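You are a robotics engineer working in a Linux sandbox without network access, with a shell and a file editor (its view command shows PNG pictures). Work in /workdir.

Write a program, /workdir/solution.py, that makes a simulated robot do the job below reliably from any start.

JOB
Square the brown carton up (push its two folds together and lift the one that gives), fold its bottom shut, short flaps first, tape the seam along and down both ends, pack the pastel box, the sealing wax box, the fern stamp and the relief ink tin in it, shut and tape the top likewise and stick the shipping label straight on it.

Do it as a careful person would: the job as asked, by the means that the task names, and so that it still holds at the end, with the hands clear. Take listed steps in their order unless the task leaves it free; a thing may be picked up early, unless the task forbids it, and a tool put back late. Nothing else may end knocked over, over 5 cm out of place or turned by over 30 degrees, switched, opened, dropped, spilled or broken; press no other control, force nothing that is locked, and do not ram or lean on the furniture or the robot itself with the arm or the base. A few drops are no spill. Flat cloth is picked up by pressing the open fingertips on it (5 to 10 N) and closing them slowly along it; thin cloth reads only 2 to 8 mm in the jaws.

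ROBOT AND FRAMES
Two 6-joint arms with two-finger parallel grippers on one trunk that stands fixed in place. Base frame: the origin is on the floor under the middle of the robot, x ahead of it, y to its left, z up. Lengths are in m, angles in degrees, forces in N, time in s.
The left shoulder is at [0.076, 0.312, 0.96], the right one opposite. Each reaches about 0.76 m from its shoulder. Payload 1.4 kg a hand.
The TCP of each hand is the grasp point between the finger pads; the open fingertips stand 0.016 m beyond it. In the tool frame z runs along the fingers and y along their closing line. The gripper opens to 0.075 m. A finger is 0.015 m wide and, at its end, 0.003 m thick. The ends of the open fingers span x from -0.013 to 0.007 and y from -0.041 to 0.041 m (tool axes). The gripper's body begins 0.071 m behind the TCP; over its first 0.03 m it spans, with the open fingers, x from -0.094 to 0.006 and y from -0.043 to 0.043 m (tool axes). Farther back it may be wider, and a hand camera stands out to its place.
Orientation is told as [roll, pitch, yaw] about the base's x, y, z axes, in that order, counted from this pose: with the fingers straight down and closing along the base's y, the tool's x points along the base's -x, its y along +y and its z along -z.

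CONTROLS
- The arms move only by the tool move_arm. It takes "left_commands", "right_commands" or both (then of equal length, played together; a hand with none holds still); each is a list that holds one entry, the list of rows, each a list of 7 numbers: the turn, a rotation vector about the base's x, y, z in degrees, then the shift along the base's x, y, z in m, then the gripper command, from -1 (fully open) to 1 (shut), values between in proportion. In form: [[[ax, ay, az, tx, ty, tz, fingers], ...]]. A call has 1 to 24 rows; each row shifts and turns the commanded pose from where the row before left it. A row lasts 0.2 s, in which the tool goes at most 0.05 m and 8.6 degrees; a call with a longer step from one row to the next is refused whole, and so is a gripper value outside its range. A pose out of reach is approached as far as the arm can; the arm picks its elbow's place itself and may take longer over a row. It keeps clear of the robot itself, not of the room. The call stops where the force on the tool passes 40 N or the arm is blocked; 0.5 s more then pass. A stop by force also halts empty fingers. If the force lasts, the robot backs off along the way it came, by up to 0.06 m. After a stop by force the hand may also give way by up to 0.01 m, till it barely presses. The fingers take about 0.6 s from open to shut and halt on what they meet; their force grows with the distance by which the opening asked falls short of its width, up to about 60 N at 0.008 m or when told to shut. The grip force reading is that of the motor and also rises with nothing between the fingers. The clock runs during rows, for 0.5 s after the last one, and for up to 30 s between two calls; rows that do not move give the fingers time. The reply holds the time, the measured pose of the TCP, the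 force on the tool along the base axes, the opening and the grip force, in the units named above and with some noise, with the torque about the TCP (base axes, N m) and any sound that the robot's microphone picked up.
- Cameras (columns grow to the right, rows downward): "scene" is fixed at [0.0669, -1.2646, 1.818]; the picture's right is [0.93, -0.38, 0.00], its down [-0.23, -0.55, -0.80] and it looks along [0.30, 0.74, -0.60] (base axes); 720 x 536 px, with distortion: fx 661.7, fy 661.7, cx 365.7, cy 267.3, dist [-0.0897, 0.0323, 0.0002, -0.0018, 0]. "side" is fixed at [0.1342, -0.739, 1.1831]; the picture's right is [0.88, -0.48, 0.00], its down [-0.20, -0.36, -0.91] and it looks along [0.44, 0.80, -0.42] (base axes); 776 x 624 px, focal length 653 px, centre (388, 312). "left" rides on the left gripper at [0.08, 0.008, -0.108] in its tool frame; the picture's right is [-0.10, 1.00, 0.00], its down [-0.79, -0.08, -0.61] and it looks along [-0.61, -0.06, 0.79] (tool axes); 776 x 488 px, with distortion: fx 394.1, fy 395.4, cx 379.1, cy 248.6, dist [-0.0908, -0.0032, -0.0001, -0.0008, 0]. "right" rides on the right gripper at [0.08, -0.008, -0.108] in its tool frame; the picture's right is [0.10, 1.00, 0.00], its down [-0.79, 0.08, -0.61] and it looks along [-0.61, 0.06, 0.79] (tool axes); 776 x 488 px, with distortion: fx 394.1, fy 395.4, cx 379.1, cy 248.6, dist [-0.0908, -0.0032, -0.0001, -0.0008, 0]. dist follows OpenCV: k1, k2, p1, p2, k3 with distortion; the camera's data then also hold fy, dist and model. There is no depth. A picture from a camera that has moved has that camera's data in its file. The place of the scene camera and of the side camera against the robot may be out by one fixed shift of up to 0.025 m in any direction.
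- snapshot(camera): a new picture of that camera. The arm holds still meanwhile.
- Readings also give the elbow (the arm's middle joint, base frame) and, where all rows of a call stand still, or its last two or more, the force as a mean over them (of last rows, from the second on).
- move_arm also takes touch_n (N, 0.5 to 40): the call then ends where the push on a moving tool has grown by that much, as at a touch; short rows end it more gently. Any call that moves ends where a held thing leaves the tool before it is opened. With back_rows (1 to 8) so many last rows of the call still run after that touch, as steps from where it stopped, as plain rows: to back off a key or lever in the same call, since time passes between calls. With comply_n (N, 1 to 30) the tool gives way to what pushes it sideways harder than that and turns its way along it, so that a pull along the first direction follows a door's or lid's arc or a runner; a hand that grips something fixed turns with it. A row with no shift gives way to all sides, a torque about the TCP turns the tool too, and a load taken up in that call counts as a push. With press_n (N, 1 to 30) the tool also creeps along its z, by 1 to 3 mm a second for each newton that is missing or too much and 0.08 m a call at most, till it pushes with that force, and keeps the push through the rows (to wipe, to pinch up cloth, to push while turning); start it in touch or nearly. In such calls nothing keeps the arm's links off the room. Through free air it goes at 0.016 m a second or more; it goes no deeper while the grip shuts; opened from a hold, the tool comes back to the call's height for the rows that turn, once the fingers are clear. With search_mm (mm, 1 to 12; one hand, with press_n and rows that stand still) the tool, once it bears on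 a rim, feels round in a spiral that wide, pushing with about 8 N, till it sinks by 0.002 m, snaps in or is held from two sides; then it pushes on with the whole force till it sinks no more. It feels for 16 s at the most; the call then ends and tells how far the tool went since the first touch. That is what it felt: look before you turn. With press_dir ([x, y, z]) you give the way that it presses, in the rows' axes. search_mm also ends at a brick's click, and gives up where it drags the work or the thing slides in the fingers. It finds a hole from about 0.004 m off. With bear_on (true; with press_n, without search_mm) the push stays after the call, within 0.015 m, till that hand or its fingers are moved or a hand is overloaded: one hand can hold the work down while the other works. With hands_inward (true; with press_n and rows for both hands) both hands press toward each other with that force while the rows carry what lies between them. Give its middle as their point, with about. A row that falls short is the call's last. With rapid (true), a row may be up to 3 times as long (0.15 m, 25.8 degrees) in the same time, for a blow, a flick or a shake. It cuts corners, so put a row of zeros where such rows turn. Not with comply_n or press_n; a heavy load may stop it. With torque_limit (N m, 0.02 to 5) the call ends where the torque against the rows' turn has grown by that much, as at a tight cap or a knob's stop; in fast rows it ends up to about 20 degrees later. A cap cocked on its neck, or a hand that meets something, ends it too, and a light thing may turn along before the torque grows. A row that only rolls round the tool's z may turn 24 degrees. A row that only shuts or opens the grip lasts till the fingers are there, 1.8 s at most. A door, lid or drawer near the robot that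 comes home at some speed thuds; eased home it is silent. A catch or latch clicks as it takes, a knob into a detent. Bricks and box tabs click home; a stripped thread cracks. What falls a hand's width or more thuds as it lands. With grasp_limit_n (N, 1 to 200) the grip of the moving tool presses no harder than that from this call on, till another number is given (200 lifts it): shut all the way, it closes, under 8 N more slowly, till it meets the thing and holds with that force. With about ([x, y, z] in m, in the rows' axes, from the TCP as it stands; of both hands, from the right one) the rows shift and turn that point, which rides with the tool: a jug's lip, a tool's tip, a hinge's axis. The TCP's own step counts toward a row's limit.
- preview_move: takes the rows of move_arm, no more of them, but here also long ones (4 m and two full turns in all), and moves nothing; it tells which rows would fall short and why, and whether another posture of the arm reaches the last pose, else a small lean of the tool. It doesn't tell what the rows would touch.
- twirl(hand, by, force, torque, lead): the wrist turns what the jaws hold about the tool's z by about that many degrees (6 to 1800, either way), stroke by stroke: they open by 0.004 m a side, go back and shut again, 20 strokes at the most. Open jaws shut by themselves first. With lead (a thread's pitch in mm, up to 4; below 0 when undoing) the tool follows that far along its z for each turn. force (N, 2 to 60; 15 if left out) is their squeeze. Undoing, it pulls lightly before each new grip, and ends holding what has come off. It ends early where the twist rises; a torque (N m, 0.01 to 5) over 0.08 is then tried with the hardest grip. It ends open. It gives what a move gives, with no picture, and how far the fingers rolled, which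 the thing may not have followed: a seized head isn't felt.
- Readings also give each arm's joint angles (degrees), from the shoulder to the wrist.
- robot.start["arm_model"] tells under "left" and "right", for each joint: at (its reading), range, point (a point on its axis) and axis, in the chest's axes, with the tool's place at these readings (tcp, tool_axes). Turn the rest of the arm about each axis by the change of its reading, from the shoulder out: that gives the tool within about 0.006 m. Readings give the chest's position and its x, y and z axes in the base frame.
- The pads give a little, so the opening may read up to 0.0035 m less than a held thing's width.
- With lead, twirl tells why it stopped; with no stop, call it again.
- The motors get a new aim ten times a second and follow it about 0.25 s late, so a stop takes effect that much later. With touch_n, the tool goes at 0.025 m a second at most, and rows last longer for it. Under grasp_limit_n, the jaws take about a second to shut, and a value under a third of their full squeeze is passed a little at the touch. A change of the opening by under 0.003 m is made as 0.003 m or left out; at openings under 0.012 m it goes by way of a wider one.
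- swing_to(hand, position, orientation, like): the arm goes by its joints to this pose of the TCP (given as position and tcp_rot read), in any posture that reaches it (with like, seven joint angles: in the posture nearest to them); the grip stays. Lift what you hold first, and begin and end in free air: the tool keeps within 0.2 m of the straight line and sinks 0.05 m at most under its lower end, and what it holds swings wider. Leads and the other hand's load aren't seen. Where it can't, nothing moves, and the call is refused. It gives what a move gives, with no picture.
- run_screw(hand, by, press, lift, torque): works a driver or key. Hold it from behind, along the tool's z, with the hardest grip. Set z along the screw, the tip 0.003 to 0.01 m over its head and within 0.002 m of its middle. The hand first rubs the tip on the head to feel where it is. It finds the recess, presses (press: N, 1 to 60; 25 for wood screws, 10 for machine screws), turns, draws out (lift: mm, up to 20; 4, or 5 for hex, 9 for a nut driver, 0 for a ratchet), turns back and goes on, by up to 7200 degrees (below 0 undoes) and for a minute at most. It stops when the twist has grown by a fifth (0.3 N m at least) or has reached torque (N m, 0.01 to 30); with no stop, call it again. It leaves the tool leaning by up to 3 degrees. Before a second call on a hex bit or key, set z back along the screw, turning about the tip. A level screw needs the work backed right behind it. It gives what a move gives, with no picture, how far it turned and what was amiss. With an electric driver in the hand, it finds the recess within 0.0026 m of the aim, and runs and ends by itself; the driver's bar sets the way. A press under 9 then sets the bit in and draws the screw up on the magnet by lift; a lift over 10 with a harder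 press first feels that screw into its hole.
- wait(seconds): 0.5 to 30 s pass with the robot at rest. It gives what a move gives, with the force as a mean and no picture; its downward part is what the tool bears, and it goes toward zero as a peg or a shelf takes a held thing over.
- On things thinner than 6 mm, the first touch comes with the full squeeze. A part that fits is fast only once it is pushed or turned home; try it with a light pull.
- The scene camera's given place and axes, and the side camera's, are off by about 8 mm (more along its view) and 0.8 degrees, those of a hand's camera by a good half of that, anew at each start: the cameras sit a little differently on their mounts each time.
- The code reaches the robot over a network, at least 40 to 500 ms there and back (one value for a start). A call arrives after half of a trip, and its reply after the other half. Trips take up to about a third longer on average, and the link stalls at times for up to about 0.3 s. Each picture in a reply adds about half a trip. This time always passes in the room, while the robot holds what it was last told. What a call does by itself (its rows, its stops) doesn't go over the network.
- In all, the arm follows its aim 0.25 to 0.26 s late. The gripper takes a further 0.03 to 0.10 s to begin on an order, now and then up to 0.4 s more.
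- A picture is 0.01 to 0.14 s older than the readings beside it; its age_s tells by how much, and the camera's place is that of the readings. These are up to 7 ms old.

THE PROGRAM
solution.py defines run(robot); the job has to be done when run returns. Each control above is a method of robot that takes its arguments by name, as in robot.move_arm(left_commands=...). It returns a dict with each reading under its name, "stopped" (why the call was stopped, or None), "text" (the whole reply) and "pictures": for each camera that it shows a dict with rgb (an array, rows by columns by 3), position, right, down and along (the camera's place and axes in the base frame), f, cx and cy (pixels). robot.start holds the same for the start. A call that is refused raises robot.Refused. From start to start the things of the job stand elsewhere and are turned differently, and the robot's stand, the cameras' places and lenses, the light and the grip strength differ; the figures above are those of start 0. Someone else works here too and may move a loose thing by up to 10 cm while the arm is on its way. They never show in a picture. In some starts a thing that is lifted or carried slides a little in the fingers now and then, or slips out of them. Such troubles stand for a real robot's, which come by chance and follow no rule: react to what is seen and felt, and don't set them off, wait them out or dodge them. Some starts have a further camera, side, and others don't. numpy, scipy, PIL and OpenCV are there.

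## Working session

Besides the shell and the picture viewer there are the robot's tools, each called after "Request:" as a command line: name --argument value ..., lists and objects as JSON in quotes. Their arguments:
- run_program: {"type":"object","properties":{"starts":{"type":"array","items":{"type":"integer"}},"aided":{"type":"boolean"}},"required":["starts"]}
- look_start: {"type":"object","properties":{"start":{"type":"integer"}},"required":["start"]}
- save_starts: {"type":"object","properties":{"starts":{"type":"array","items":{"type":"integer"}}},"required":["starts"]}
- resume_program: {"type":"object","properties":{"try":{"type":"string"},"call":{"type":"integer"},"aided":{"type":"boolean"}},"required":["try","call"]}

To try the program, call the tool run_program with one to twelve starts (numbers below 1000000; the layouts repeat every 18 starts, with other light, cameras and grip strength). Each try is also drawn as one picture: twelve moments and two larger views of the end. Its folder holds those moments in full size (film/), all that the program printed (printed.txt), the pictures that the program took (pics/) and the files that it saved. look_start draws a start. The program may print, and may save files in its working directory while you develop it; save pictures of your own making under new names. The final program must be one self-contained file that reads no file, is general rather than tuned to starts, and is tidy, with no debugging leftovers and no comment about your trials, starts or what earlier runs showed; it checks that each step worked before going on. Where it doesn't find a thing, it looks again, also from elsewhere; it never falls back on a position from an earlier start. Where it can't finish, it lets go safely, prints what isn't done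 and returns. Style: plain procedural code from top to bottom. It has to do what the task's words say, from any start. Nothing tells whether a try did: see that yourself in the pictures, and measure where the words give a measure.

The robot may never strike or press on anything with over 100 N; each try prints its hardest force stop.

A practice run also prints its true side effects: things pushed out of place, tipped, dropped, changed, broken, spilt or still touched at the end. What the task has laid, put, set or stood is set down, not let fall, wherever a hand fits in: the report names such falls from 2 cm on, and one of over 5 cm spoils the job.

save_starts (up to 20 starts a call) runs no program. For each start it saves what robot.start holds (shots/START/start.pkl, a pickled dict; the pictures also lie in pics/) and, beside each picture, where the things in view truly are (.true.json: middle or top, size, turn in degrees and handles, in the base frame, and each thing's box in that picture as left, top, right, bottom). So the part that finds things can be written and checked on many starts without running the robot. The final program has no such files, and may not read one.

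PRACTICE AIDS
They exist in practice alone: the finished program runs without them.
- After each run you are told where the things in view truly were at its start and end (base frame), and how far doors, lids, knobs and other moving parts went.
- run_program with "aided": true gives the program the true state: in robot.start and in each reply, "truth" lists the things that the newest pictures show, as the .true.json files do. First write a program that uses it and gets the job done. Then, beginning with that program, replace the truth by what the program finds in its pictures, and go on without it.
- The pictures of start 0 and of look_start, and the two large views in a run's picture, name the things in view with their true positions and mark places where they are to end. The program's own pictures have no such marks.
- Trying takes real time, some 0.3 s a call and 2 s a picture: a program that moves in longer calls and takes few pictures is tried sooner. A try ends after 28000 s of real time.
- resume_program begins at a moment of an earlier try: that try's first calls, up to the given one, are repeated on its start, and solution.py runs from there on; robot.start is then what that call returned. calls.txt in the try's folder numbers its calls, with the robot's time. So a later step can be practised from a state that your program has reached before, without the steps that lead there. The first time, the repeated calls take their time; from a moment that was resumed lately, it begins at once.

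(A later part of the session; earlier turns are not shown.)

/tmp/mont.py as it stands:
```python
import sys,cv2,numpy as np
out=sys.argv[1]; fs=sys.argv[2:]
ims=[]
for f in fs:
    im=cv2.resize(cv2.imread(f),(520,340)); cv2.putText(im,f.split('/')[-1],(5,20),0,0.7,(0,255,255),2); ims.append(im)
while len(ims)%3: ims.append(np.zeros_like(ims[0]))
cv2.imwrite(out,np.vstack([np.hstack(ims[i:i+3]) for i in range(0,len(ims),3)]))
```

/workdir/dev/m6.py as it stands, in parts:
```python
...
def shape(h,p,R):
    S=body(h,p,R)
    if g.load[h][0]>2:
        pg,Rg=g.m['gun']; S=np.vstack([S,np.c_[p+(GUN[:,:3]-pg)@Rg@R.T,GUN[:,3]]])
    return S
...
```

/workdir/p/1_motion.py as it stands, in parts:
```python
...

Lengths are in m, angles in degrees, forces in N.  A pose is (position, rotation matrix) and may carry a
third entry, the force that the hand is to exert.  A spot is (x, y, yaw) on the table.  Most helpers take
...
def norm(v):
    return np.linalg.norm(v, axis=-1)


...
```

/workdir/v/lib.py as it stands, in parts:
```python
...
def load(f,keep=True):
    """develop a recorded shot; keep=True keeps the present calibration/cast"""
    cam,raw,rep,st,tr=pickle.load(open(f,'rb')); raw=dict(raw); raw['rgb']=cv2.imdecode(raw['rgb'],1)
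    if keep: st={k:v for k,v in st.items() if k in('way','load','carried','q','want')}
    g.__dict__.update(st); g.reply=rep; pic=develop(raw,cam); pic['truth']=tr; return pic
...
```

```bash
cd /workdir; dev/mk final; python3 dev/lint.py; sed 's/^def gun_marks(): .*/NM=[0]\ndef gun_marks():\n    shoot("right"); NM[0]+=1; return np.array({2:(0.009,0.0),4:(0.0036,0.001),6:(0.006,0.0052)}.get(NM[0],(0.0,0.0)))/' v/sim.py > v/sim2.py; (timeout 280 python3 v/sim2.py 8 > /tmp/s1.txt 2>&1 &) ; timeout 280 python3 v/sim.py 14 > /tmp/s2.txt 2>&1; sleep 25; cat /tmp/s1.txt /tmp/s2.txt | cut -c1-220; diff <(cat p_086/[1-8]*.py) <(cat p/[1-8]*.py) | grep '^>' | cut -c1-140
```

```text
unused globals []
long []
2396 lines
--- 8 t=1227 calls=463 pics=147 cpu=164
  fold_short_flaps[55s] arms4@fold_short_flaps:426
  fold_long_flaps[44s] arms13@swing_flaps:413
  shut_and_tape:81 w:60 tape_seam:310 run_tape:21 run_tape:262 allow_for_slide:201
  RETRY shut_and_tape the gun has slid in the fingers
  stow_gun[18s] easer0@stow_gun:214
  topple[84s] easel0@transfer:272
  fold_short_flaps[57s] arms3@fold_short_flaps:426
  fold_long_flaps[46s] arms14@swing_flaps:413
  label 10,10,10,10,10,10,10,10,10,10,8,10,1,6
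  DONE
--- 14 t=1171 calls=437 pics=138 cpu=167
  fold_short_flaps[57s] arms4@fold_short_flaps:426
  fold_long_flaps[46s] arms13@swing_flaps:413
  topple[84s] easel0@transfer:272
  fold_short_flaps[59s] arms3@fold_short_flaps:426
  fold_long_flaps[48s] arms14@swing_flaps:413
  label 10,10,10,10,10,10,10,10,10,10,5,10,-2,-5
  DONE
> MOST_SAG = 0.04  # likewise in free air, so at the end of a move friction is left to bear a part of the load
> def aim(hand, p, R, push, resting=False):
>     """The command under which the soft arm comes to a pose and pushes there with a force, or rests there."""
>     lead = -0.6 * FRICTION * np.clip(sag, -1, 1) if resting else (FRICTION + g.trim[hand][1]) * g.way[hand]
>     q = q + sag + give + g.trim[hand][0] + lead
>         commands[hand].append(aim(hand, *g.want[hand], hand in hanging))
>     patches = cv2.connectedComponents(blue)[1]
>     P = P[(blue > 0) & (np.bincount(patches.ravel())[patches] > 400)]
> STATIONS = [(-0.133, -0.003, 52), (-0.03, 0.063, 70), (0.087, 0.063, 98), (0.116, 0.072, 132), (0.129, 0.056, 143),
>             (0.119, 0.006, 143), (0.15, 0.1, 115)]  # of the roller on its way over the carton: along, up, slope
>     """Sets the gun down at a spot that it is held over, and lets go if the table bears it."""
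>     if measured("right")[0][2] < g.want["right"][0][2] - 0.014:
>         note_gun(grip)
>         go(right=on_gun(spot, grip, 0.04), step=0.02)
>         g.table = beside(g.table, 0, 0.05)
>         raise Trouble("the table ends sooner than it seemed to")
>     g.gun = spot
>     moments = [{"left": press_pose(level, 0, 0.057, -90, 44) if station[0] < 0 else edge_pose(level),
>                 "right": roller_pose(level, *station)} for station in STATIONS]
> def gun_marks():
>     """How far ahead of their places in the taping grip the roll's upper rim and the handle's lower end are seen."""
>     def colours(x, across, z):
>         P = vector(x + shifts[:, None], np.linspace(*across, 7), z)
>         return seen(picture, p + (P - TAPING_GRIP[0]) @ TAPING_GRIP[1] @ R.T)[0].mean(1)
> 
>     holds("right", 0.016, 0.027)
>     picture, (p, R), shifts = shoot("right"), measured("right"), np.arange(0.02, -0.017, -0.0002)
>     yellow = tint(colours(0.1354, (0.015, 0.025), 0.0235))[:, 1]
>     green = colours(0.127, (-0.008, -0.003), -0.014)[:, 1]
>     return shifts[[4 + (cue[:-8] - cue[8:]).argmax() for cue in (yellow, green)]]
> 
> 
> def allow_for_slide(marks):
>     """Takes note of a small slide of the gun in the fingers since its marks were seen.
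> 
>     Tells by what shift the hand makes up for a tilt of the gun, which takes the roller off the seam.
>     """
>     rim, end = gun_marks() - marks
>     log("   slide", marks, rim, end)
>     if abs(rim) < 0.001:
>         return np.zeros(3)
>     tilt = (rim - end) / 0.00067
>     if abs(end) < 0.008 and abs(tilt) < 5:
>         note_gun(as_held(marks[0] + end))
>         shift = -(ROLLER - g.grip[0])[0] * sind(tilt) * X
>         spot, level = beside(g.carton["spot"], *shift[:2]), carton_level(g.carton)
>         if min(ease("right", place(spot, roller_pose(level, *station))) for station in STATIONS) > -1:
>             return shift
>     raise Trouble("the gun has slid in the fingers")
> def run_tape(left_level, marks):
>     felt += allow_for_slide(marks)
>     marks = gun_marks()
>     note_gun(as_held(marks[0]))
>     run_tape(shut_flaps(), marks)
> def attempt(step, *args, tries=4):
>     for failures in range(tries):
>     attempt(shut_and_tape, tries=7)
```

```bash
cd /workdir; ls runs/086_start78/pics | grep scene.png | tail -n 28 | tr '\n' ' '; python3 - <<'E'
import cv2,glob,numpy as np
fs=sorted(glob.glob('/workdir/runs/086_start78/pics/*_scene.png')); after=[f for f in fs if int(f[-13:-10])>425][:2]; ls=sorted(glob.glob('/workdir/runs/086_start78/pics/*_left.png')); al=[f for f in ls if int(f[-12:-9])>425][:1]
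film=cv2.imread('/workdir/runs/086_start78/film.png')[600:]
top=np.hstack([cv2.resize(cv2.imread(f),(640,440)) for f in (after[0],al[0])]); cv2.imwrite('/workdir/view/a.jpg',np.vstack([top,film]))
E
```

```text
304_scene.png 334_scene.png 339_scene.png 354_scene.png 365_scene.png 426_scene.png 433_scene.png 448_scene.png 453_scene.png 473_scene.png 479_scene.png 490_scene.png 501_scene.png 520_scene.png 539_scene.png 560_scene.png 572_scene.png 583_scene.png 588_scene.png 612_scene.png 617_scene.png 630_scene.png 635_scene.png 654_scene.png 670_scene.png 730_scene.png 748_scene.png 763_scene.png 
```

View /workdir/view/a.jpg

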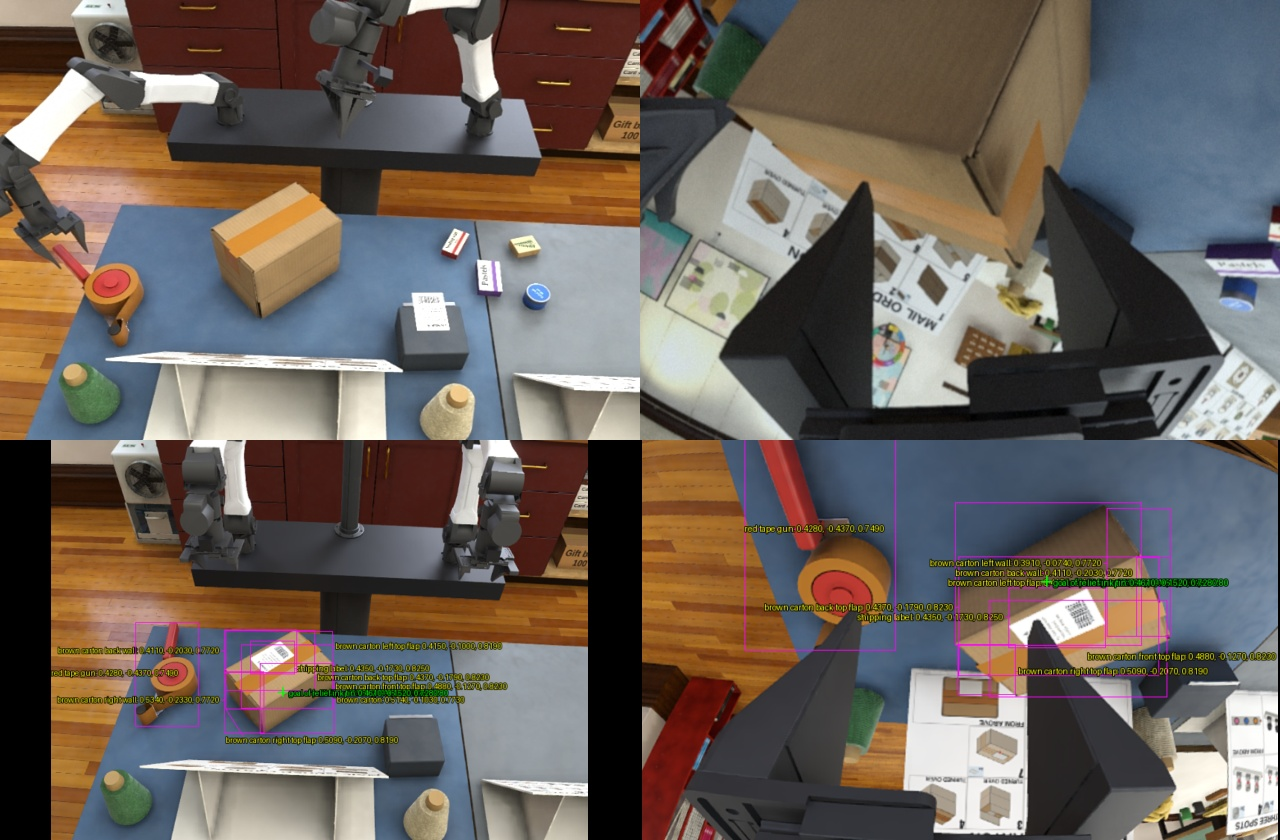

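Request:
run_program --starts '[79,84,86,90]'

```text
start 79: the program ran to its end; ended at 732 s after 389 calls; force stops 1, the hardest at 40 N; side effects: none; picture: runs/087_start79/film.png
truly, at the start (base frame, m): brown carton middle [0.517, -0.143, 0.722], turned -123.0 degrees; pastel box middle [0.418, 0.09, 0.731], turned -46.0 degrees; brown carton inside top [0.48, -0.118, 0.793], turned -123.0 degrees; sealing wax box middle [0.546, 0.081, 0.73], turned 8.0 degrees; fern stamp middle [0.49, 0.197, 0.732], turned -137.0 degrees; relief ink tin middle [0.366, 0.192, 0.737], turned -38.0 degrees; shipping label middle [0.637, 0.083, 0.795], turned -78.0 degrees; brown carton back bottom flap middle [0.368, -0.212, 0.731], turned to 0.0 degrees (shut 90.0, open 0.0); brown carton right bottom flap middle [0.352, -0.244, 0.724], turned to -0.0 degrees (shut 90.0, open 0.0); brown carton front bottom flap middle [0.445, -0.095, 0.722], turned to 0.0 degrees (shut 90.0, open 0.0); brown carton back wall middle [0.44, -0.26, 0.731], turned to 178.0 degrees (shut 90.0, open 0.0); brown carton left bottom flap middle [0.468, -0.068, 0.728], turned to 0.0 degrees (shut 90.0, open 0.0); brown carton left wall middle [0.537, -0.114, 0.728], turned to 2.0 degrees (shut 90.0, open 0.0); brown carton back top flap middle [0.512, -0.307, 0.731], turned to 0.0 degrees (shut 90.0, open 0.0); brown carton front top flap middle [0.589, -0.191, 0.722], turned to 0.0 degrees (shut 90.0, open 0.0); brown carton left top flap middle [0.606, -0.159, 0.728], turned to 0.0 degrees (shut 90.0, open 0.0)
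truly, at the end (base frame, m): brown carton middle [0.361, -0.025, 0.841], turned -107.0 degrees; pastel box middle [0.394, 0.393, 0.731], turned 12.0 degrees; brown carton inside top [0.429, -0.046, 0.886], turned -107.0 degrees; sealing wax box middle [0.62, 0.299, 0.73], turned 1.0 degrees; fern stamp middle [0.49, 0.197, 0.732], turned -137.0 degrees; relief ink tin middle [0.42, 0.3, 0.737], turned -42.0 degrees; shipping label middle [0.637, 0.083, 0.795], turned -78.0 degrees; brown carton left bottom flap middle [0.453, 0.038, 0.924], turned to 1.5 degrees (shut 90.0, open 0.0); brown carton back bottom flap middle [0.486, -0.102, 0.928], turned to -6.7 degrees (shut 90.0, open 0.0); brown carton right bottom flap middle [0.399, -0.15, 0.919], turned to 29.9 degrees (shut 90.0, open 0.0); brown carton back wall middle [0.482, -0.101, 0.841], turned to 105.7 degrees (shut 90.0, open 0.0); brown carton left wall middle [0.453, 0.039, 0.841], turned to 74.3 degrees (shut 90.0, open 0.0); brown carton front bottom flap middle [0.36, -0.024, 0.928], turned to -1.4 degrees (shut 90.0, open 0.0); brown carton right wall middle [0.39, -0.165, 0.841], turned to 74.3 degrees (shut 90.0, open 0.0); brown carton back top flap middle [0.481, -0.101, 0.755], turned to 1.3 degrees (shut 90.0, open 0.0); brown carton left top flap middle [0.454, 0.04, 0.759], turned to -1.3 degrees (shut 90.0, open 0.0)
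truly, parts that move: brown carton back bottom flap turns from 90 (shut) to 0 (open) degrees: 0 at the start, -18.7 to 0.5 on the way, -6.7 at the end; brown carton right bottom flap turns from 90 (shut) to 0 (open) degrees: -0 at the start, -0.1 to 63.1 on the way, 29.9 at the end; brown carton front bottom flap turns from 90 (shut) to 0 (open) degrees: 0 at the start, -4.8 to 0.5 on the way, -1.4 at the end; brown carton back wall turns from 90 (shut) to 0 (open) degrees: 178 at the start, 45 to 178 on the way, 105.7 at the end; brown carton left bottom flap turns from 90 (shut) to 0 (open) degrees: 0 at the start, 0 to 15.1 on the way, 1.5 at the end; brown carton left wall turns from 90 (shut) to 0 (open) degrees: 2 at the start, 2 to 135 on the way, 74.3 at the end; brown carton back top flap turns from 90 (shut) to 0 (open) degrees: 0 at the start, -0.1 to 2.7 on the way, 1.3 at the end; brown carton front top flap turns from 90 (shut) to 0 (open) degrees: 0 at the start, 0 to 0.8 on the way, 0.8 at the end
square up: an arm fell short of its way: stopped in row 9 (right hand): the force on the tool passed its limit at 40 N (the readings are from after the stop); the commanded pose is now the measured one
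fold short flaps: the flaps do not fold
fold short flaps: the flaps do not fold
fold short flaps: the flaps do not fold
fold short flaps: the flaps do not fold
Giving up: fold short flaps
Not done: shutting and taping its bottom, packing the pastel box, packing the sealing wax box, packing the fern stamp, packing the relief ink tin, shutting and taping its top, sticking the label on

start 84: the program ran to its end; ended at 1421 s after 727 calls; force stops 0; side effects: none; picture: runs/087_start84/film.png
truly, at the start (base frame, m): brown carton middle [0.517, -0.155, 0.722], turned -92.0 degrees; pastel box middle [0.363, 0.127, 0.731], turned -79.0 degrees; brown carton inside top [0.473, -0.153, 0.793], turned -92.0 degrees; sealing wax box middle [0.326, -0.002, 0.73], turned -115.0 degrees; fern stamp middle [0.446, 0.085, 0.732], turned -144.0 degrees; relief ink tin middle [0.331, -0.098, 0.737], turned -53.0 degrees; shipping label middle [0.537, 0.045, 0.795], turned -81.0 degrees; brown carton back bottom flap middle [0.425, -0.291, 0.731], turned to 0.0 degrees (shut 90.0, open 0.0); brown carton front bottom flap middle [0.431, -0.151, 0.722], turned to 0.0 degrees (shut 90.0, open 0.0); brown carton left bottom flap middle [0.436, -0.117, 0.728], turned to 0.0 degrees (shut 90.0, open 0.0); brown carton right bottom flap middle [0.427, -0.326, 0.724], turned to -0.0 degrees (shut 90.0, open 0.0); brown carton back wall middle [0.511, -0.295, 0.731], turned to 178.0 degrees (shut 90.0, open 0.0); brown carton left wall middle [0.519, -0.12, 0.728], turned to 2.0 degrees (shut 90.0, open 0.0); brown carton right wall middle [0.51, -0.33, 0.724], turned to 2.0 degrees (shut 90.0, open 0.0); brown carton back top flap middle [0.597, -0.299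, 0.731], turned to 0.0 degrees (shut 90.0, open 0.0); brown carton front top flap middle [0.603, -0.159, 0.722], turned to 0.0 degrees (shut 90.0, open 0.0)
truly, at the end (base frame, m): brown carton middle [0.492, -0.189, 0.772], turned -50.0 degrees; pastel box middle [0.39, -0.197, 0.738], turned 46.0 degrees; brown carton inside top [0.437, -0.235, 0.728], turned -50.0 degrees; sealing wax box middle [0.466, -0.296, 0.737], turned -144.0 degrees; fern stamp middle [0.409, -0.263, 0.735], turned 130.0 degrees; relief ink tin middle [0.417, -0.253, 0.765], turned -28.0 degrees; shipping label middle [0.412, -0.257, 0.825], turned -139.0 degrees; brown carton back top flap middle [0.414, -0.263, 0.823], turned to 90.0 degrees (shut 90.0, open 0.0); brown carton left top flap middle [0.394, -0.182, 0.819], turned to 89.8 degrees (shut 90.0, open 0.0); brown carton back wall middle [0.387, -0.286, 0.772], turned to 92.8 degrees (shut 90.0, open 0.0); brown carton right top flap middle [0.484, -0.293, 0.819], turned to 89.8 degrees (shut 90.0, open 0.0); brown carton front top flap middle [0.465, -0.212, 0.823], turned to 90.1 degrees (shut 90.0, open 0.0); brown carton left wall middle [0.37, -0.156, 0.772], turned to 87.2 degrees (shut 90.0, open 0.0); brown carton back bottom flap middle [0.414, -0.263, 0.722], turned to 90.0 degrees (shut 90.0, open 0.0); brown carton right wall middle [0.508, -0.319, 0.772], turned to 87.2 degrees (shut 90.0, open 0.0); brown carton left bottom flap middle [0.394, -0.182, 0.725], turned to 89.7 degrees (shut 90.0, open 0.0)
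truly, parts that move: brown carton back bottom flap turns from 90 (shut) to 0 (open) degrees: 0 at the start, -10.5 to 90.3 on the way, 90 at the end; brown carton front bottom flap turns from 90 (shut) to 0 (open) degrees: 0 at the start, -3.4 to 90.3 on the way, 90 at the end; brown carton left bottom flap turns from 90 (shut) to 0 (open) degrees: 0 at the start, 0 to 145.3 on the way, 89.7 at the end; brown carton right bottom flap turns from 90 (shut) to 0 (open) degrees: -0 at the start, -0.1 to 144.7 on the way, 89.7 at the end; brown carton back wall turns from 90 (shut) to 0 (open) degrees: 178 at the start, 45 to 178 on the way, 92.8 at the end; brown carton left wall turns from 90 (shut) to 0 (open) degrees: 2 at the start, 2 to 135 on the way, 87.2 at the end; brown carton right wall turns from 90 (shut) to 0 (open) degrees: 2 at the start, 2 to 135 on the way, 87.2 at the end; brown carton back top flap turns from 90 (shut) to 0 (open) degrees: 0 at the start, -0.3 to 90.4 on the way, 90 at the end
shift: the hand does not hold what it should
The job is done.

start 86: the program ran to its end; ended at 1315 s after 686 calls; force stops 0; side effects: none; picture: runs/087_start86/film.png
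truly, at the start (base frame, m): brown carton middle [0.495, -0.063, 0.722], turned -86.0 degrees; pastel box middle [0.354, 0.289, 0.731], turned -89.0 degrees; brown carton inside top [0.45, -0.066, 0.793], turned -86.0 degrees; sealing wax box middle [0.439, 0.196, 0.73], turned -154.0 degrees; fern stamp middle [0.425, 0.296, 0.732], turned 71.0 degrees; relief ink tin middle [0.554, 0.13, 0.737], turned -79.0 degrees; shipping label middle [0.638, 0.176, 0.795], turned -87.0 degrees; brown carton left bottom flap middle [0.41, -0.033, 0.728], turned to 0.0 degrees (shut 90.0, open 0.0); brown carton front bottom flap middle [0.409, -0.069, 0.722], turned to 0.0 degrees (shut 90.0, open 0.0); brown carton back bottom flap middle [0.418, -0.208, 0.731], turned to 0.0 degrees (shut 90.0, open 0.0); brown carton left wall middle [0.493, -0.028, 0.728], turned to 2.0 degrees (shut 90.0, open 0.0); label feeder middle [0.676, 0.178, 0.757], turned -87.0 degrees; brown carton right bottom flap middle [0.424, -0.243, 0.724], turned to -0.0 degrees (shut 90.0, open 0.0); brown carton back wall middle [0.504, -0.203, 0.731], turned to 178.0 degrees (shut 90.0, open 0.0); brown carton right wall middle [0.506, -0.238, 0.724], turned to 2.0 degrees (shut 90.0, open 0.0); brown carton left top flap middle [0.575, -0.023, 0.728], turned to 0.0 degrees (shut 90.0, open 0.0)
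truly, at the end (base frame, m): brown carton middle [0.516, -0.083, 0.773], turned -43.0 degrees; pastel box middle [0.412, -0.11, 0.738], turned -128.0 degrees; brown carton inside top [0.467, -0.136, 0.728], turned -43.0 degrees; sealing wax box middle [0.502, -0.195, 0.737], turned -136.0 degrees; fern stamp middle [0.451, -0.157, 0.735], turned 137.0 degrees; relief ink tin middle [0.451, -0.154, 0.765], turned 104.0 degrees; shipping label middle [0.445, -0.163, 0.825], turned -134.0 degrees; red tape gun middle [0.497, -0.406, 0.749], turned 15.0 degrees
truly, parts that move: brown carton left bottom flap turns from 90 (shut) to 0 (open) degrees: 0 at the start, -0.8 to 146.1 on the way, 89.7 at the end; brown carton front bottom flap turns from 90 (shut) to 0 (open) degrees: 0 at the start, -2.4 to 90.3 on the way, 90 at the end; brown carton back bottom flap turns from 90 (shut) to 0 (open) degrees: 0 at the start, -11.1 to 90.3 on the way, 89.9 at the end; brown carton left wall turns from 90 (shut) to 0 (open) degrees: 2 at the start, 2 to 135 on the way, 87.2 at the end; brown carton right bottom flap turns from 90 (shut) to 0 (open) degrees: -0 at the start, -0.1 to 145.5 on the way, 89.7 at the end; brown carton back wall turns from 90 (shut) to 0 (open) degrees: 178 at the start, 45 to 178 on the way, 92.8 at the end; brown carton right wall turns from 90 (shut) to 0 (open) degrees: 2 at the start, 2 to 135 on the way, 87.2 at the end; brown carton left top flap turns from 90 (shut) to 0 (open) degrees: 0 at the start, -0.3 to 145.2 on the way, 89.9 at the end
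The job is done.

start 90: the program ran to its end; ended at 1453 s after 679 calls; force stops 0; side effects: none; picture: runs/087_start90/film.png
truly, at the start (base frame, m): brown carton middle [0.54, -0.063, 0.722], turned -111.0 degrees; pastel box middle [0.405, 0.252, 0.731], turned -26.0 degrees; brown carton inside top [0.498, -0.047, 0.793], turned -111.0 degrees; sealing wax box middle [0.414, 0.148, 0.73], turned -4.0 degrees; fern stamp middle [0.572, 0.229, 0.732], turned -149.0 degrees; relief ink tin middle [0.535, 0.124, 0.737], turned 62.0 degrees; shipping label middle [0.703, 0.185, 0.795], turned -78.0 degrees; brown carton back bottom flap middle [0.409, -0.163, 0.731], turned to 0.0 degrees (shut 90.0, open 0.0); brown carton right bottom flap middle [0.4, -0.197, 0.724], turned to -0.0 degrees (shut 90.0, open 0.0); brown carton back wall middle [0.489, -0.194, 0.731], turned to 178.0 degrees (shut 90.0, open 0.0); brown carton right wall middle [0.477, -0.227, 0.724], turned to 2.0 degrees (shut 90.0, open 0.0); brown carton front bottom flap middle [0.459, -0.032, 0.722], turned to 0.0 degrees (shut 90.0, open 0.0); brown carton left bottom flap middle [0.476, -0.001, 0.728], turned to 0.0 degrees (shut 90.0, open 0.0); brown carton left wall middle [0.553, -0.031, 0.728], turned to 2.0 degrees (shut 90.0, open 0.0); brown carton back top flap middle [0.57, -0.225, 0.731], turned to 0.0 degrees (shut 90.0, open 0.0); brown carton right top flap middle [0.554, -0.256, 0.724], turned to -0.0 degrees (shut 90.0, open 0.0)
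truly, at the end (base frame, m): brown carton middle [0.506, -0.104, 0.773], turned -47.0 degrees; pastel box middle [0.404, -0.119, 0.738], turned 46.0 degrees; brown carton inside top [0.454, -0.153, 0.728], turned -47.0 degrees; sealing wax box middle [0.485, -0.219, 0.737], turned 38.0 degrees; fern stamp middle [0.434, -0.177, 0.735], turned -48.0 degrees; relief ink tin middle [0.444, -0.168, 0.765], turned 30.0 degrees; shipping label middle [0.43, -0.179, 0.825], turned -136.0 degrees; brown carton left wall middle [0.382, -0.077, 0.772], turned to 88.1 degrees (shut 90.0, open 0.0)
truly, parts that move: brown carton back bottom flap turns from 90 (shut) to 0 (open) degrees: 0 at the start, -6.3 to 90.4 on the way, 89.9 at the end; brown carton right bottom flap turns from 90 (shut) to 0 (open) degrees: -0 at the start, -0.1 to 145.5 on the way, 89.7 at the end; brown carton back wall turns from 90 (shut) to 0 (open) degrees: 178 at the start, 45 to 178 on the way, 91.9 at the end; brown carton right wall turns from 90 (shut) to 0 (open) degrees: 2 at the start, 2 to 135 on the way, 88.1 at the end; brown carton front bottom flap turns from 90 (shut) to 0 (open) degrees: 0 at the start, -1.4 to 90.4 on the way, 89.9 at the end; brown carton left bottom flap turns from 90 (shut) to 0 (open) degrees: 0 at the start, 0 to 146.1 on the way, 89.7 at the end; brown carton left wall turns from 90 (shut) to 0 (open) degrees: 2 at the start, 2 to 135 on the way, 88.1 at the end; brown carton back top flap turns from 90 (shut) to 0 (open) degrees: 0 at the start, -1.6 to 90.3 on the way, 90 at the end
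pack: the hand does not hold what it should
The job is done.
```

```bash
cd /workdir; cmp solution.py runs/087_start84/solution.py && echo same; python3 - <<'E'
import cv2,glob,numpy as np
rows=[cv2.resize(cv2.imread(f'/workdir/runs/087_start{s}/film.png')[600:],(1280,400)) for s in (84,86,90)]
cv2.imwrite('/workdir/view/a.jpg',np.vstack(rows))
ims=[]
for s in (84,86,90):
    d=f'/workdir/runs/087_start{s}/pics/'; sc=sorted(glob.glob(d+'*_scene.png')); ri=sorted(glob.glob(d+'*_right.png')); le=sorted(glob.glob(d+'*_left.png'))
    print(s,[f[-13:-10] for f in sc],[f[-12:-9] for f in le[-6:]],[f[-13:-10] for f in ri[-8:]])
E
```

```text
same
84 ['000', '001', '004', '061', '096', '158', '165', '170', '177', '182', '192', '197', '204', '209', '223', '241', '246', '258', '263', '273', '278', '307', '313', '323', '328', '352', '364', '424', '431', '452', '457', '469', '480', '497', '515', '532', '542', '553', '558', '582', '587', '597', '602', '624', '637', '696', '716', '736'] ['635', '694', '700', '701', '714', '734'] ['695', '713', '715', '718', '733', '735', '751', '760']
86 ['000', '001', '004', '057', '105', '114', '119', '132', '153', '159', '178', '185', '198', '203', '230', '236', '246', '251', '272', '286', '348', '355', '370', '375', '395', '401', '413', '426', '446', '466', '486', '497', '508', '513', '538', '543', '555', '560', '582', '595', '658', '678', '697'] ['593', '656', '661', '662', '676', '695'] ['657', '675', '677', '680', '694', '696', '709', '720']
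90 ['000', '001', '005', '060', '108', '115', '120', '133', '152', '158', '170', '176', '201', '207', '217', '222', '246', '251', '266', '277', '341', '348', '362', '367', '387', '392', '403', '414', '433', '451', '477', '491', '503', '514', '519', '541', '546', '556', '561', '580', '590', '655', '673', '690'] ['588', '653', '658', '659', '671', '688'] ['654', '670', '672', '675', '687', '689', '703', '713']
```

View /workdir/view/a.jpg

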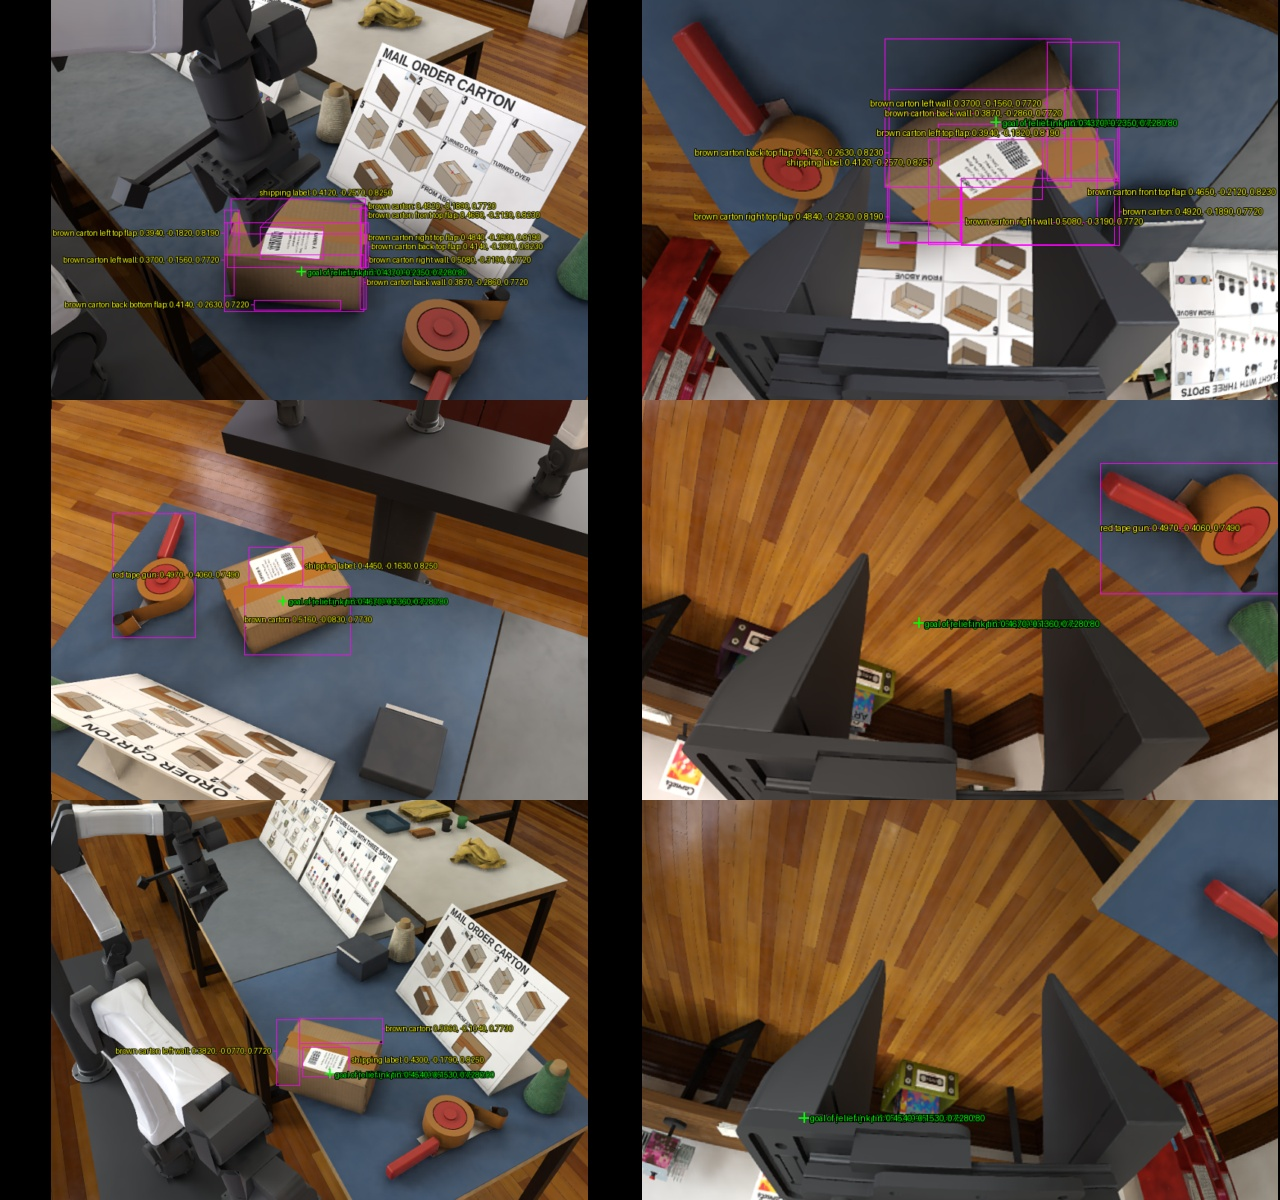

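View /workdir/runs/087_start79/film.png

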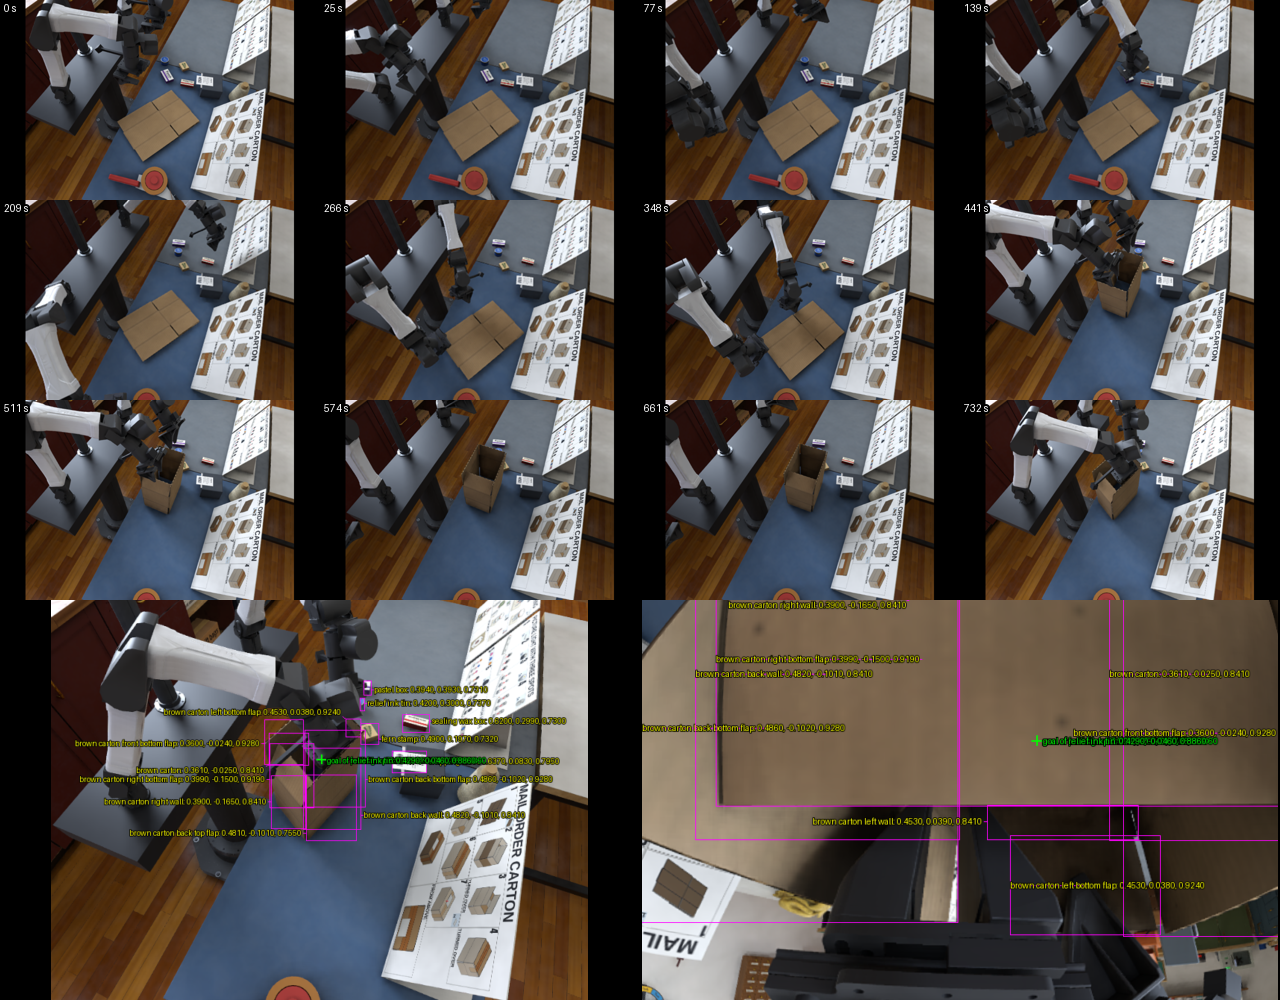

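```bash
cd /workdir; python3 - <<'E'
import cv2,glob,json,numpy as np
def crop(f,P):
    d=json.load(open(f[:-4]+'.json')); v=np.array(P)-d['position']; R=np.c_[d['right'],d['down'],d['along']]; c=v@R
    if c[2]<0.05: return None
    n=c[:2]/c[2]; r2=n@n; k=d.get('dist',[0]*5); u=np.array([d['cx'],d['cy']])+d['f']*n*(1+k[0]*r2+k[1]*r2*r2); im=cv2.imread(f); h=int(0.085*d['f']/c[2])
    if not(25<u[0]<im.shape[1]-25 and 25<u[1]<im.shape[0]-25) or r2>1.3: return None
    o=cv2.resize(cv2.getRectSubPix(im,(2*h,2*h),tuple(map(float,u))),(190,190)); o=np.clip(o*1.35,0,255).astype(np.uint8); cv2.putText(o,f.split('/')[-1][:-4],(2,12),0,0.45,(0,255,255),1); return o,-v/np.linalg.norm(v)
rows=[]
for s,(x,y,yaw),first in ((84,(0.439,-0.238,40),694),(86,(0.468,-0.135,47),656),(90,(0.455,-0.152,43),653)):
    fs=[f for f in sorted(glob.glob(f'/workdir/runs/087_start{s}/pics/*.png')) if int(f.split('/')[-1][:3])>=first]; row=[]
    for side in (1,-1):
        n=side*np.array([-np.sin(np.radians(yaw)),np.cos(np.radians(yaw)),0]); c=[crop(f,np.array([x,y,0.79])+0.108*n) for f in fs]
        c=sorted([a for a in c if a],key=lambda a:-a[1]@n)[:4]; row+=[a[0] for a in c]+[np.zeros((190,190,3),np.uint8)]*(4-len(c))
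    rows.append(np.hstack(row))
cv2.imwrite('/workdir/view/a.jpg',np.vstack(rows))
E
ls runs/087_start79/pics | grep png | tail -n 62 | tr '\n' ' '; grep -n "def folding_moments" -B32 -A95 p/5_carton.py | sed -n 1,150p
```

```text
060_left.png 072_left.png 088_left.png 101_right.png 114_right.png 119_left.png 120_right.png 121_scene.png 127_left.png 128_right.png 129_scene.png 132_left.png 133_right.png 134_scene.png 146_left.png 147_right.png 148_scene.png 165_left.png 166_right.png 167_scene.png 171_left.png 172_right.png 173_scene.png 179_left.png 180_right.png 181_scene.png 184_left.png 185_right.png 186_scene.png 201_left.png 202_right.png 203_scene.png 220_left.png 221_right.png 223_scene.png 226_left.png 227_right.png 228_scene.png 238_left.png 239_right.png 240_scene.png 243_left.png 244_right.png 245_scene.png 285_left.png 286_right.png 287_scene.png 290_left.png 291_right.png 292_scene.png 335_left.png 336_right.png 337_scene.png 340_left.png 341_right.png 342_scene.png 384_left.png 385_right.png 386_scene.png 389_left.png 390_right.png 391_scene.png 337-def flap_push(hand, kind, level, square, angle, width=None, gap=0, up=0, push=0):
338-    """The outer finger's pad on a hand's short or long flap, folded by an angle: pose, contact, hinge, way out."""
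339-    side = SIDE[hand]
340-    if kind == "short":
341-        along = vector(sind(square), -cosd(square), 0)
342-        out = unit(Y + (np.cross(Z, along) - Y) * np.clip(1 - angle / 40, 0, 1))
343-        hinge = vector(0, side * (LONG + CARD / 2), level + SHORT_CREASE) + 0.012 * along
344-        along, lean = np.cross(out, Z), np.interp(angle, (20, 90), (42, 28))
345-        R = (about(Z, -side * np.interp(angle, (60, 115), (0, 50)))
346-             @ about(along, -side * np.interp(angle, (0, 60, 115), (8, 16, 4)))
347-             @ axes(along * sind(lean) - Z * cosd(lean), out))
348-    else:
349-        out, aside = X, np.interp(angle, (40, 70), (0.008, 0.014))
350-        hinge = vector(side * (SHORT + CARD / 2), side * aside, level + LONG_CREASE)
351-        R = about(Y, np.interp(angle, (0, 50, 90), (8, 20, 12))) @ leaning(-90, 52)
352-        R = R if hand == "left" else about(Y, -28) @ leaning(-90, 0)
353-    out = side * out
354-    normal, width = out * cosd(angle) + Z * sind(angle), flap_jaws(hand, kind, angle) if width is None else width
355-    point = vector(np.clip(-0.03 * normal @ R[:, 0], -0.012, 0.007), round(R[:, 1] @ out) * width / 2, 0.016)
356-    gap += CARD / 2 + 0.02 * max(0, R[:, 2] @ normal)
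357-    P = hinge + (0.057 if kind == "short" else 0.059) * (Z * cosd(angle) - out * sind(angle)) + gap * normal + up * Z
358-    slope = angle - np.interp(angle, (40, 65), (0, 12)) * (kind == "long" and hand == "left")
359-    return with_point(P, R, point, -push * (out * cosd(slope) + Z * sind(slope))), point, hinge, out
360-
361-
362-def flap_jaws(hand, kind, angle):
363-    """The opening at which the inner finger keeps clear of both flaps."""
364-    if kind == "short":
365-        return np.interp(angle, (45, 65, 95), (0.05, 0.04, 0))
366-    return np.interp(angle, (10, 40, 62, 75), (0.045, 0.03, 0.03, 0.03 * (hand == "left")))
367-
368-
369:def folding_moments(kind, foot):
370-    level = BODY if foot else TUBE
371-    return [{hand: flap_push(hand, kind, level, 90, angle, up=up)[0] for hand in SIDE}
372-            for angle, up in ((0, 0.04), (0, 0), (60, 0), (150 if kind == "short" else 30, 0))]
373-
374-
375-def swing_flaps(kind, goal, enough, seconds, states):
376-    """Folds both short or both long flaps in, following their give, and holds them till the creases have set.
377-
378-    The flaps go to the goal, or at least far enough, and may end in any of the states.  The near long flap leads.
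379-    """
380-    level, square = carton_level(g.carton), g.carton["square"]
381-    jaws, angles = {hand: flap_jaws(hand, kind, 0) for hand in SIDE}, dict.fromkeys(SIDE, 0)
382-
383-    def poses(angles, **options):
384-        pushes = {hand: flap_push(hand, kind, level, square, angles[hand], jaws[hand], **options) for hand in SIDE}
385-        return {hand: place(g.carton["spot"], pushes[hand][0]) for hand in SIDE}
386-
387-    approach(poses(angles, gap=0.015, up=0.04), jaws)
388-    square, g.states = g.carton["square"], states
389-    settle(*SIDE, within=0.003)
390-    go(**poses(angles, gap=0.012), step=0.01)
391-    settle(*SIDE, within=0.003)
392-    go(**poses(dict.fromkeys(SIDE, 5), push=3), step=0.006)
393-    for _ in range(24):
394-        last, angles, pushes = angles, {}, {}
395-        for hand in SIDE:
396-            _, point, hinge, out = flap_push(hand, kind, level, square, last[hand], opening(hand))
397-            arm = within(g.carton["spot"], point_of(hand, point)) - hinge
398-            angles[hand] = np.degrees(np.arctan2(-arm @ out, arm[2])) + 2
399-            normal = about(Z, g.carton["spot"][2]) @ (out * cosd(angles[hand]) + Z * sind(angles[hand]))
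400-            pushes[hand] = np.clip(-force(hand) @ normal, 2, 11 if kind == "short" else 8)
401-        least = min(angles.values())
402-        log("      est", ints(angles.values()), ints(pushes.values()))
403-        if least > goal - 7 or least > enough and all(angles[hand] < last[hand] + 1.5 for hand in SIDE):
404-            break
405-        stride, moves = 11 if least < 40 else 16.5, {}
406-        jaws = {hand: flap_jaws(hand, kind, least if kind == "short" else angles[hand]) for hand in SIDE}
407-        for hand in SIDE:
408-            target = min(goal, angles[hand] + stride, least + stride + 8)
409-            if kind == "long" and hand == "left":
410-                target = min(target, max(angles["right"] + 6, 45))
411-            push = pushes[hand] * np.interp(angles[hand] - last[hand], (3, stride), (1.1, 0.85))
412-            moves[hand] = poses(dict.fromkeys(SIDE, target), push=push)[hand]
413-        go(**moves, jaws=jaws, step=0.008, rows=2)
414-    else:
415-        raise Trouble("the flaps do not fold")
416-    if kind == "short":
417-        go(**poses({hand: angles[hand] + 6 for hand in SIDE}, push=max(pushes.values()) + 1.5), rows=2)
418-    g.reply = g.robot.wait(seconds=seconds)
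419-    return poses
420-
421-
422-def fold_short_flaps():
423-    states = [{"square": 90, "flaps": np.r_[g.carton["flaps"][:2], shorts]}
424-              for shorts in ((92, 92), (0, 92), (92, 0), (0, 0))]
425-    poses, inward = swing_flaps("short", 152, 125, 15, states), dict.fromkeys(SIDE, 110)
426-    go(**poses(inward, up=0.045), step=0.02)
427-    go(**poses(inward, up=0.09))
428-    check_flaps([2, 3], 60, "the short flaps do not stay down")
429-
430-
431-def long_folds(*pairs):
432-    """States of the carton with its near and its far long flap at pairs of angles."""
433-    return [{"flaps": np.r_[pair, 90.0, 90]} for pair in pairs]
434-
435-
436-def fold_long_flaps():
437-    swing_flaps("long", 100, 80, 8, long_folds((52, 52), (48, 24), (24, 48), (0, 40), (40, 0), (0, 0)))
438-    ahead = about(Z, g.carton["spot"][2]) @ X
439-    go(**{hand: [(measured(hand)[0] + up * (Z + 0.2 * side * ahead), g.want[hand][1]) for up in (0.01, 0.07)]
440-          for hand, side in SIDE.items()}, step=0.015)
441-    park("right")
442-    check_flaps([0, 1], 33, "the long flaps do not stay down")
443-
444-
445-def long_fold(side):
446-    """How far the near (-1) or the far (1) long flap is folded in."""
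447-    return np.where(side > 0, g.carton["flaps"][1], g.carton["flaps"][0])
448-
449-
450-def pinch_pose(spot, side, aside, lean, back=0, lift=0):
451-    """The left hand on the near or the far long flap of the standing carton."""
452-    folded = about(Y, -side * long_fold(side))
453-    R = folded @ leaning(-90, lean)
454-    P = vector(side * (SHORT + CARD / 2), aside, carton_level(g.carton) + LONG_CREASE + lift) + folded @ (0.055 * Z)
455-    return place(spot, (P - back * unit(R[..., 2] - folded @ Z), R))
456-
457-
458-def turn_to(goal):
459-    """Takes the standing carton by a long flap to another spot."""
460-    styles = options((1, -1), (-0.03, 0, 0.03), (20, 30, 40, 50))
461-    if norm((goal - g.carton["spot"]) * [1, 1, 0.004]) < 0.012:
462-        return
463-    spots = np.linspace(g.carton["spot"], goal, 3)
464-    score = rate([{"left": pinch_pose(spot, *styles, back)} for spot in spots for back in (0, 0.05)], surroundings())
```

View /workdir/view/a.jpg

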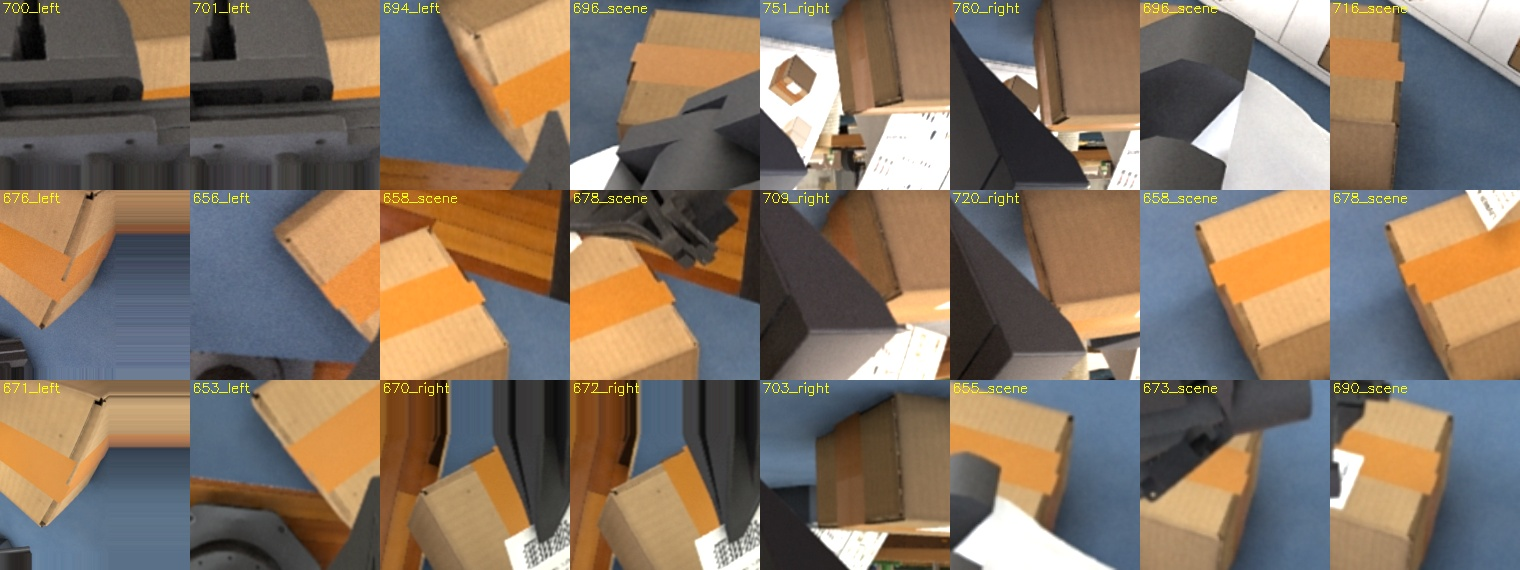

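```bash
cd /workdir; P=runs/087_start79/pics; python3 /tmp/mont.py view/b.jpg $P/134_scene.png $P/167_scene.png $P/238_left.png $P/243_left.png $P/290_left.png $P/291_right.png; for r in runs/084_start{73,81,87,88} runs/085_start{74,75,77,83}; do grep -A14 "fold_short_flaps" $r/log.txt | grep -m1 LOCATED | cut -c1-70; done; python3 dev/lint.py; grep -n -i "log(\|truth\|pickle\|open(\|start [0-9]" solution.py | grep -v "np.log" | head; python3 -c "import ast;ast.parse(open('solution.py').read())"
```

```text
   LOCATED 440,-57,1 sq77 fl0,0,0,0 moved5
   LOCATED 415,-65,6 sq82 fl0,0,0,0 moved2
   LOCATED 447,-74,2 sq77 fl0,0,0,0 moved3
   LOCATED 413,-102,1 sq79 fl0,0,0,0 moved5
   LOCATED 427,-60,0 sq92 fl0,0,0,0 moved8
   LOCATED 444,-58,-1 sq77 fl0,0,0,0 moved5
   LOCATED 439,-56,0 sq75 fl0,0,0,0 moved4
   LOCATED 420,-79,5 sq76 fl0,0,0,0 moved8
unused globals []
long []
2396 lines
```

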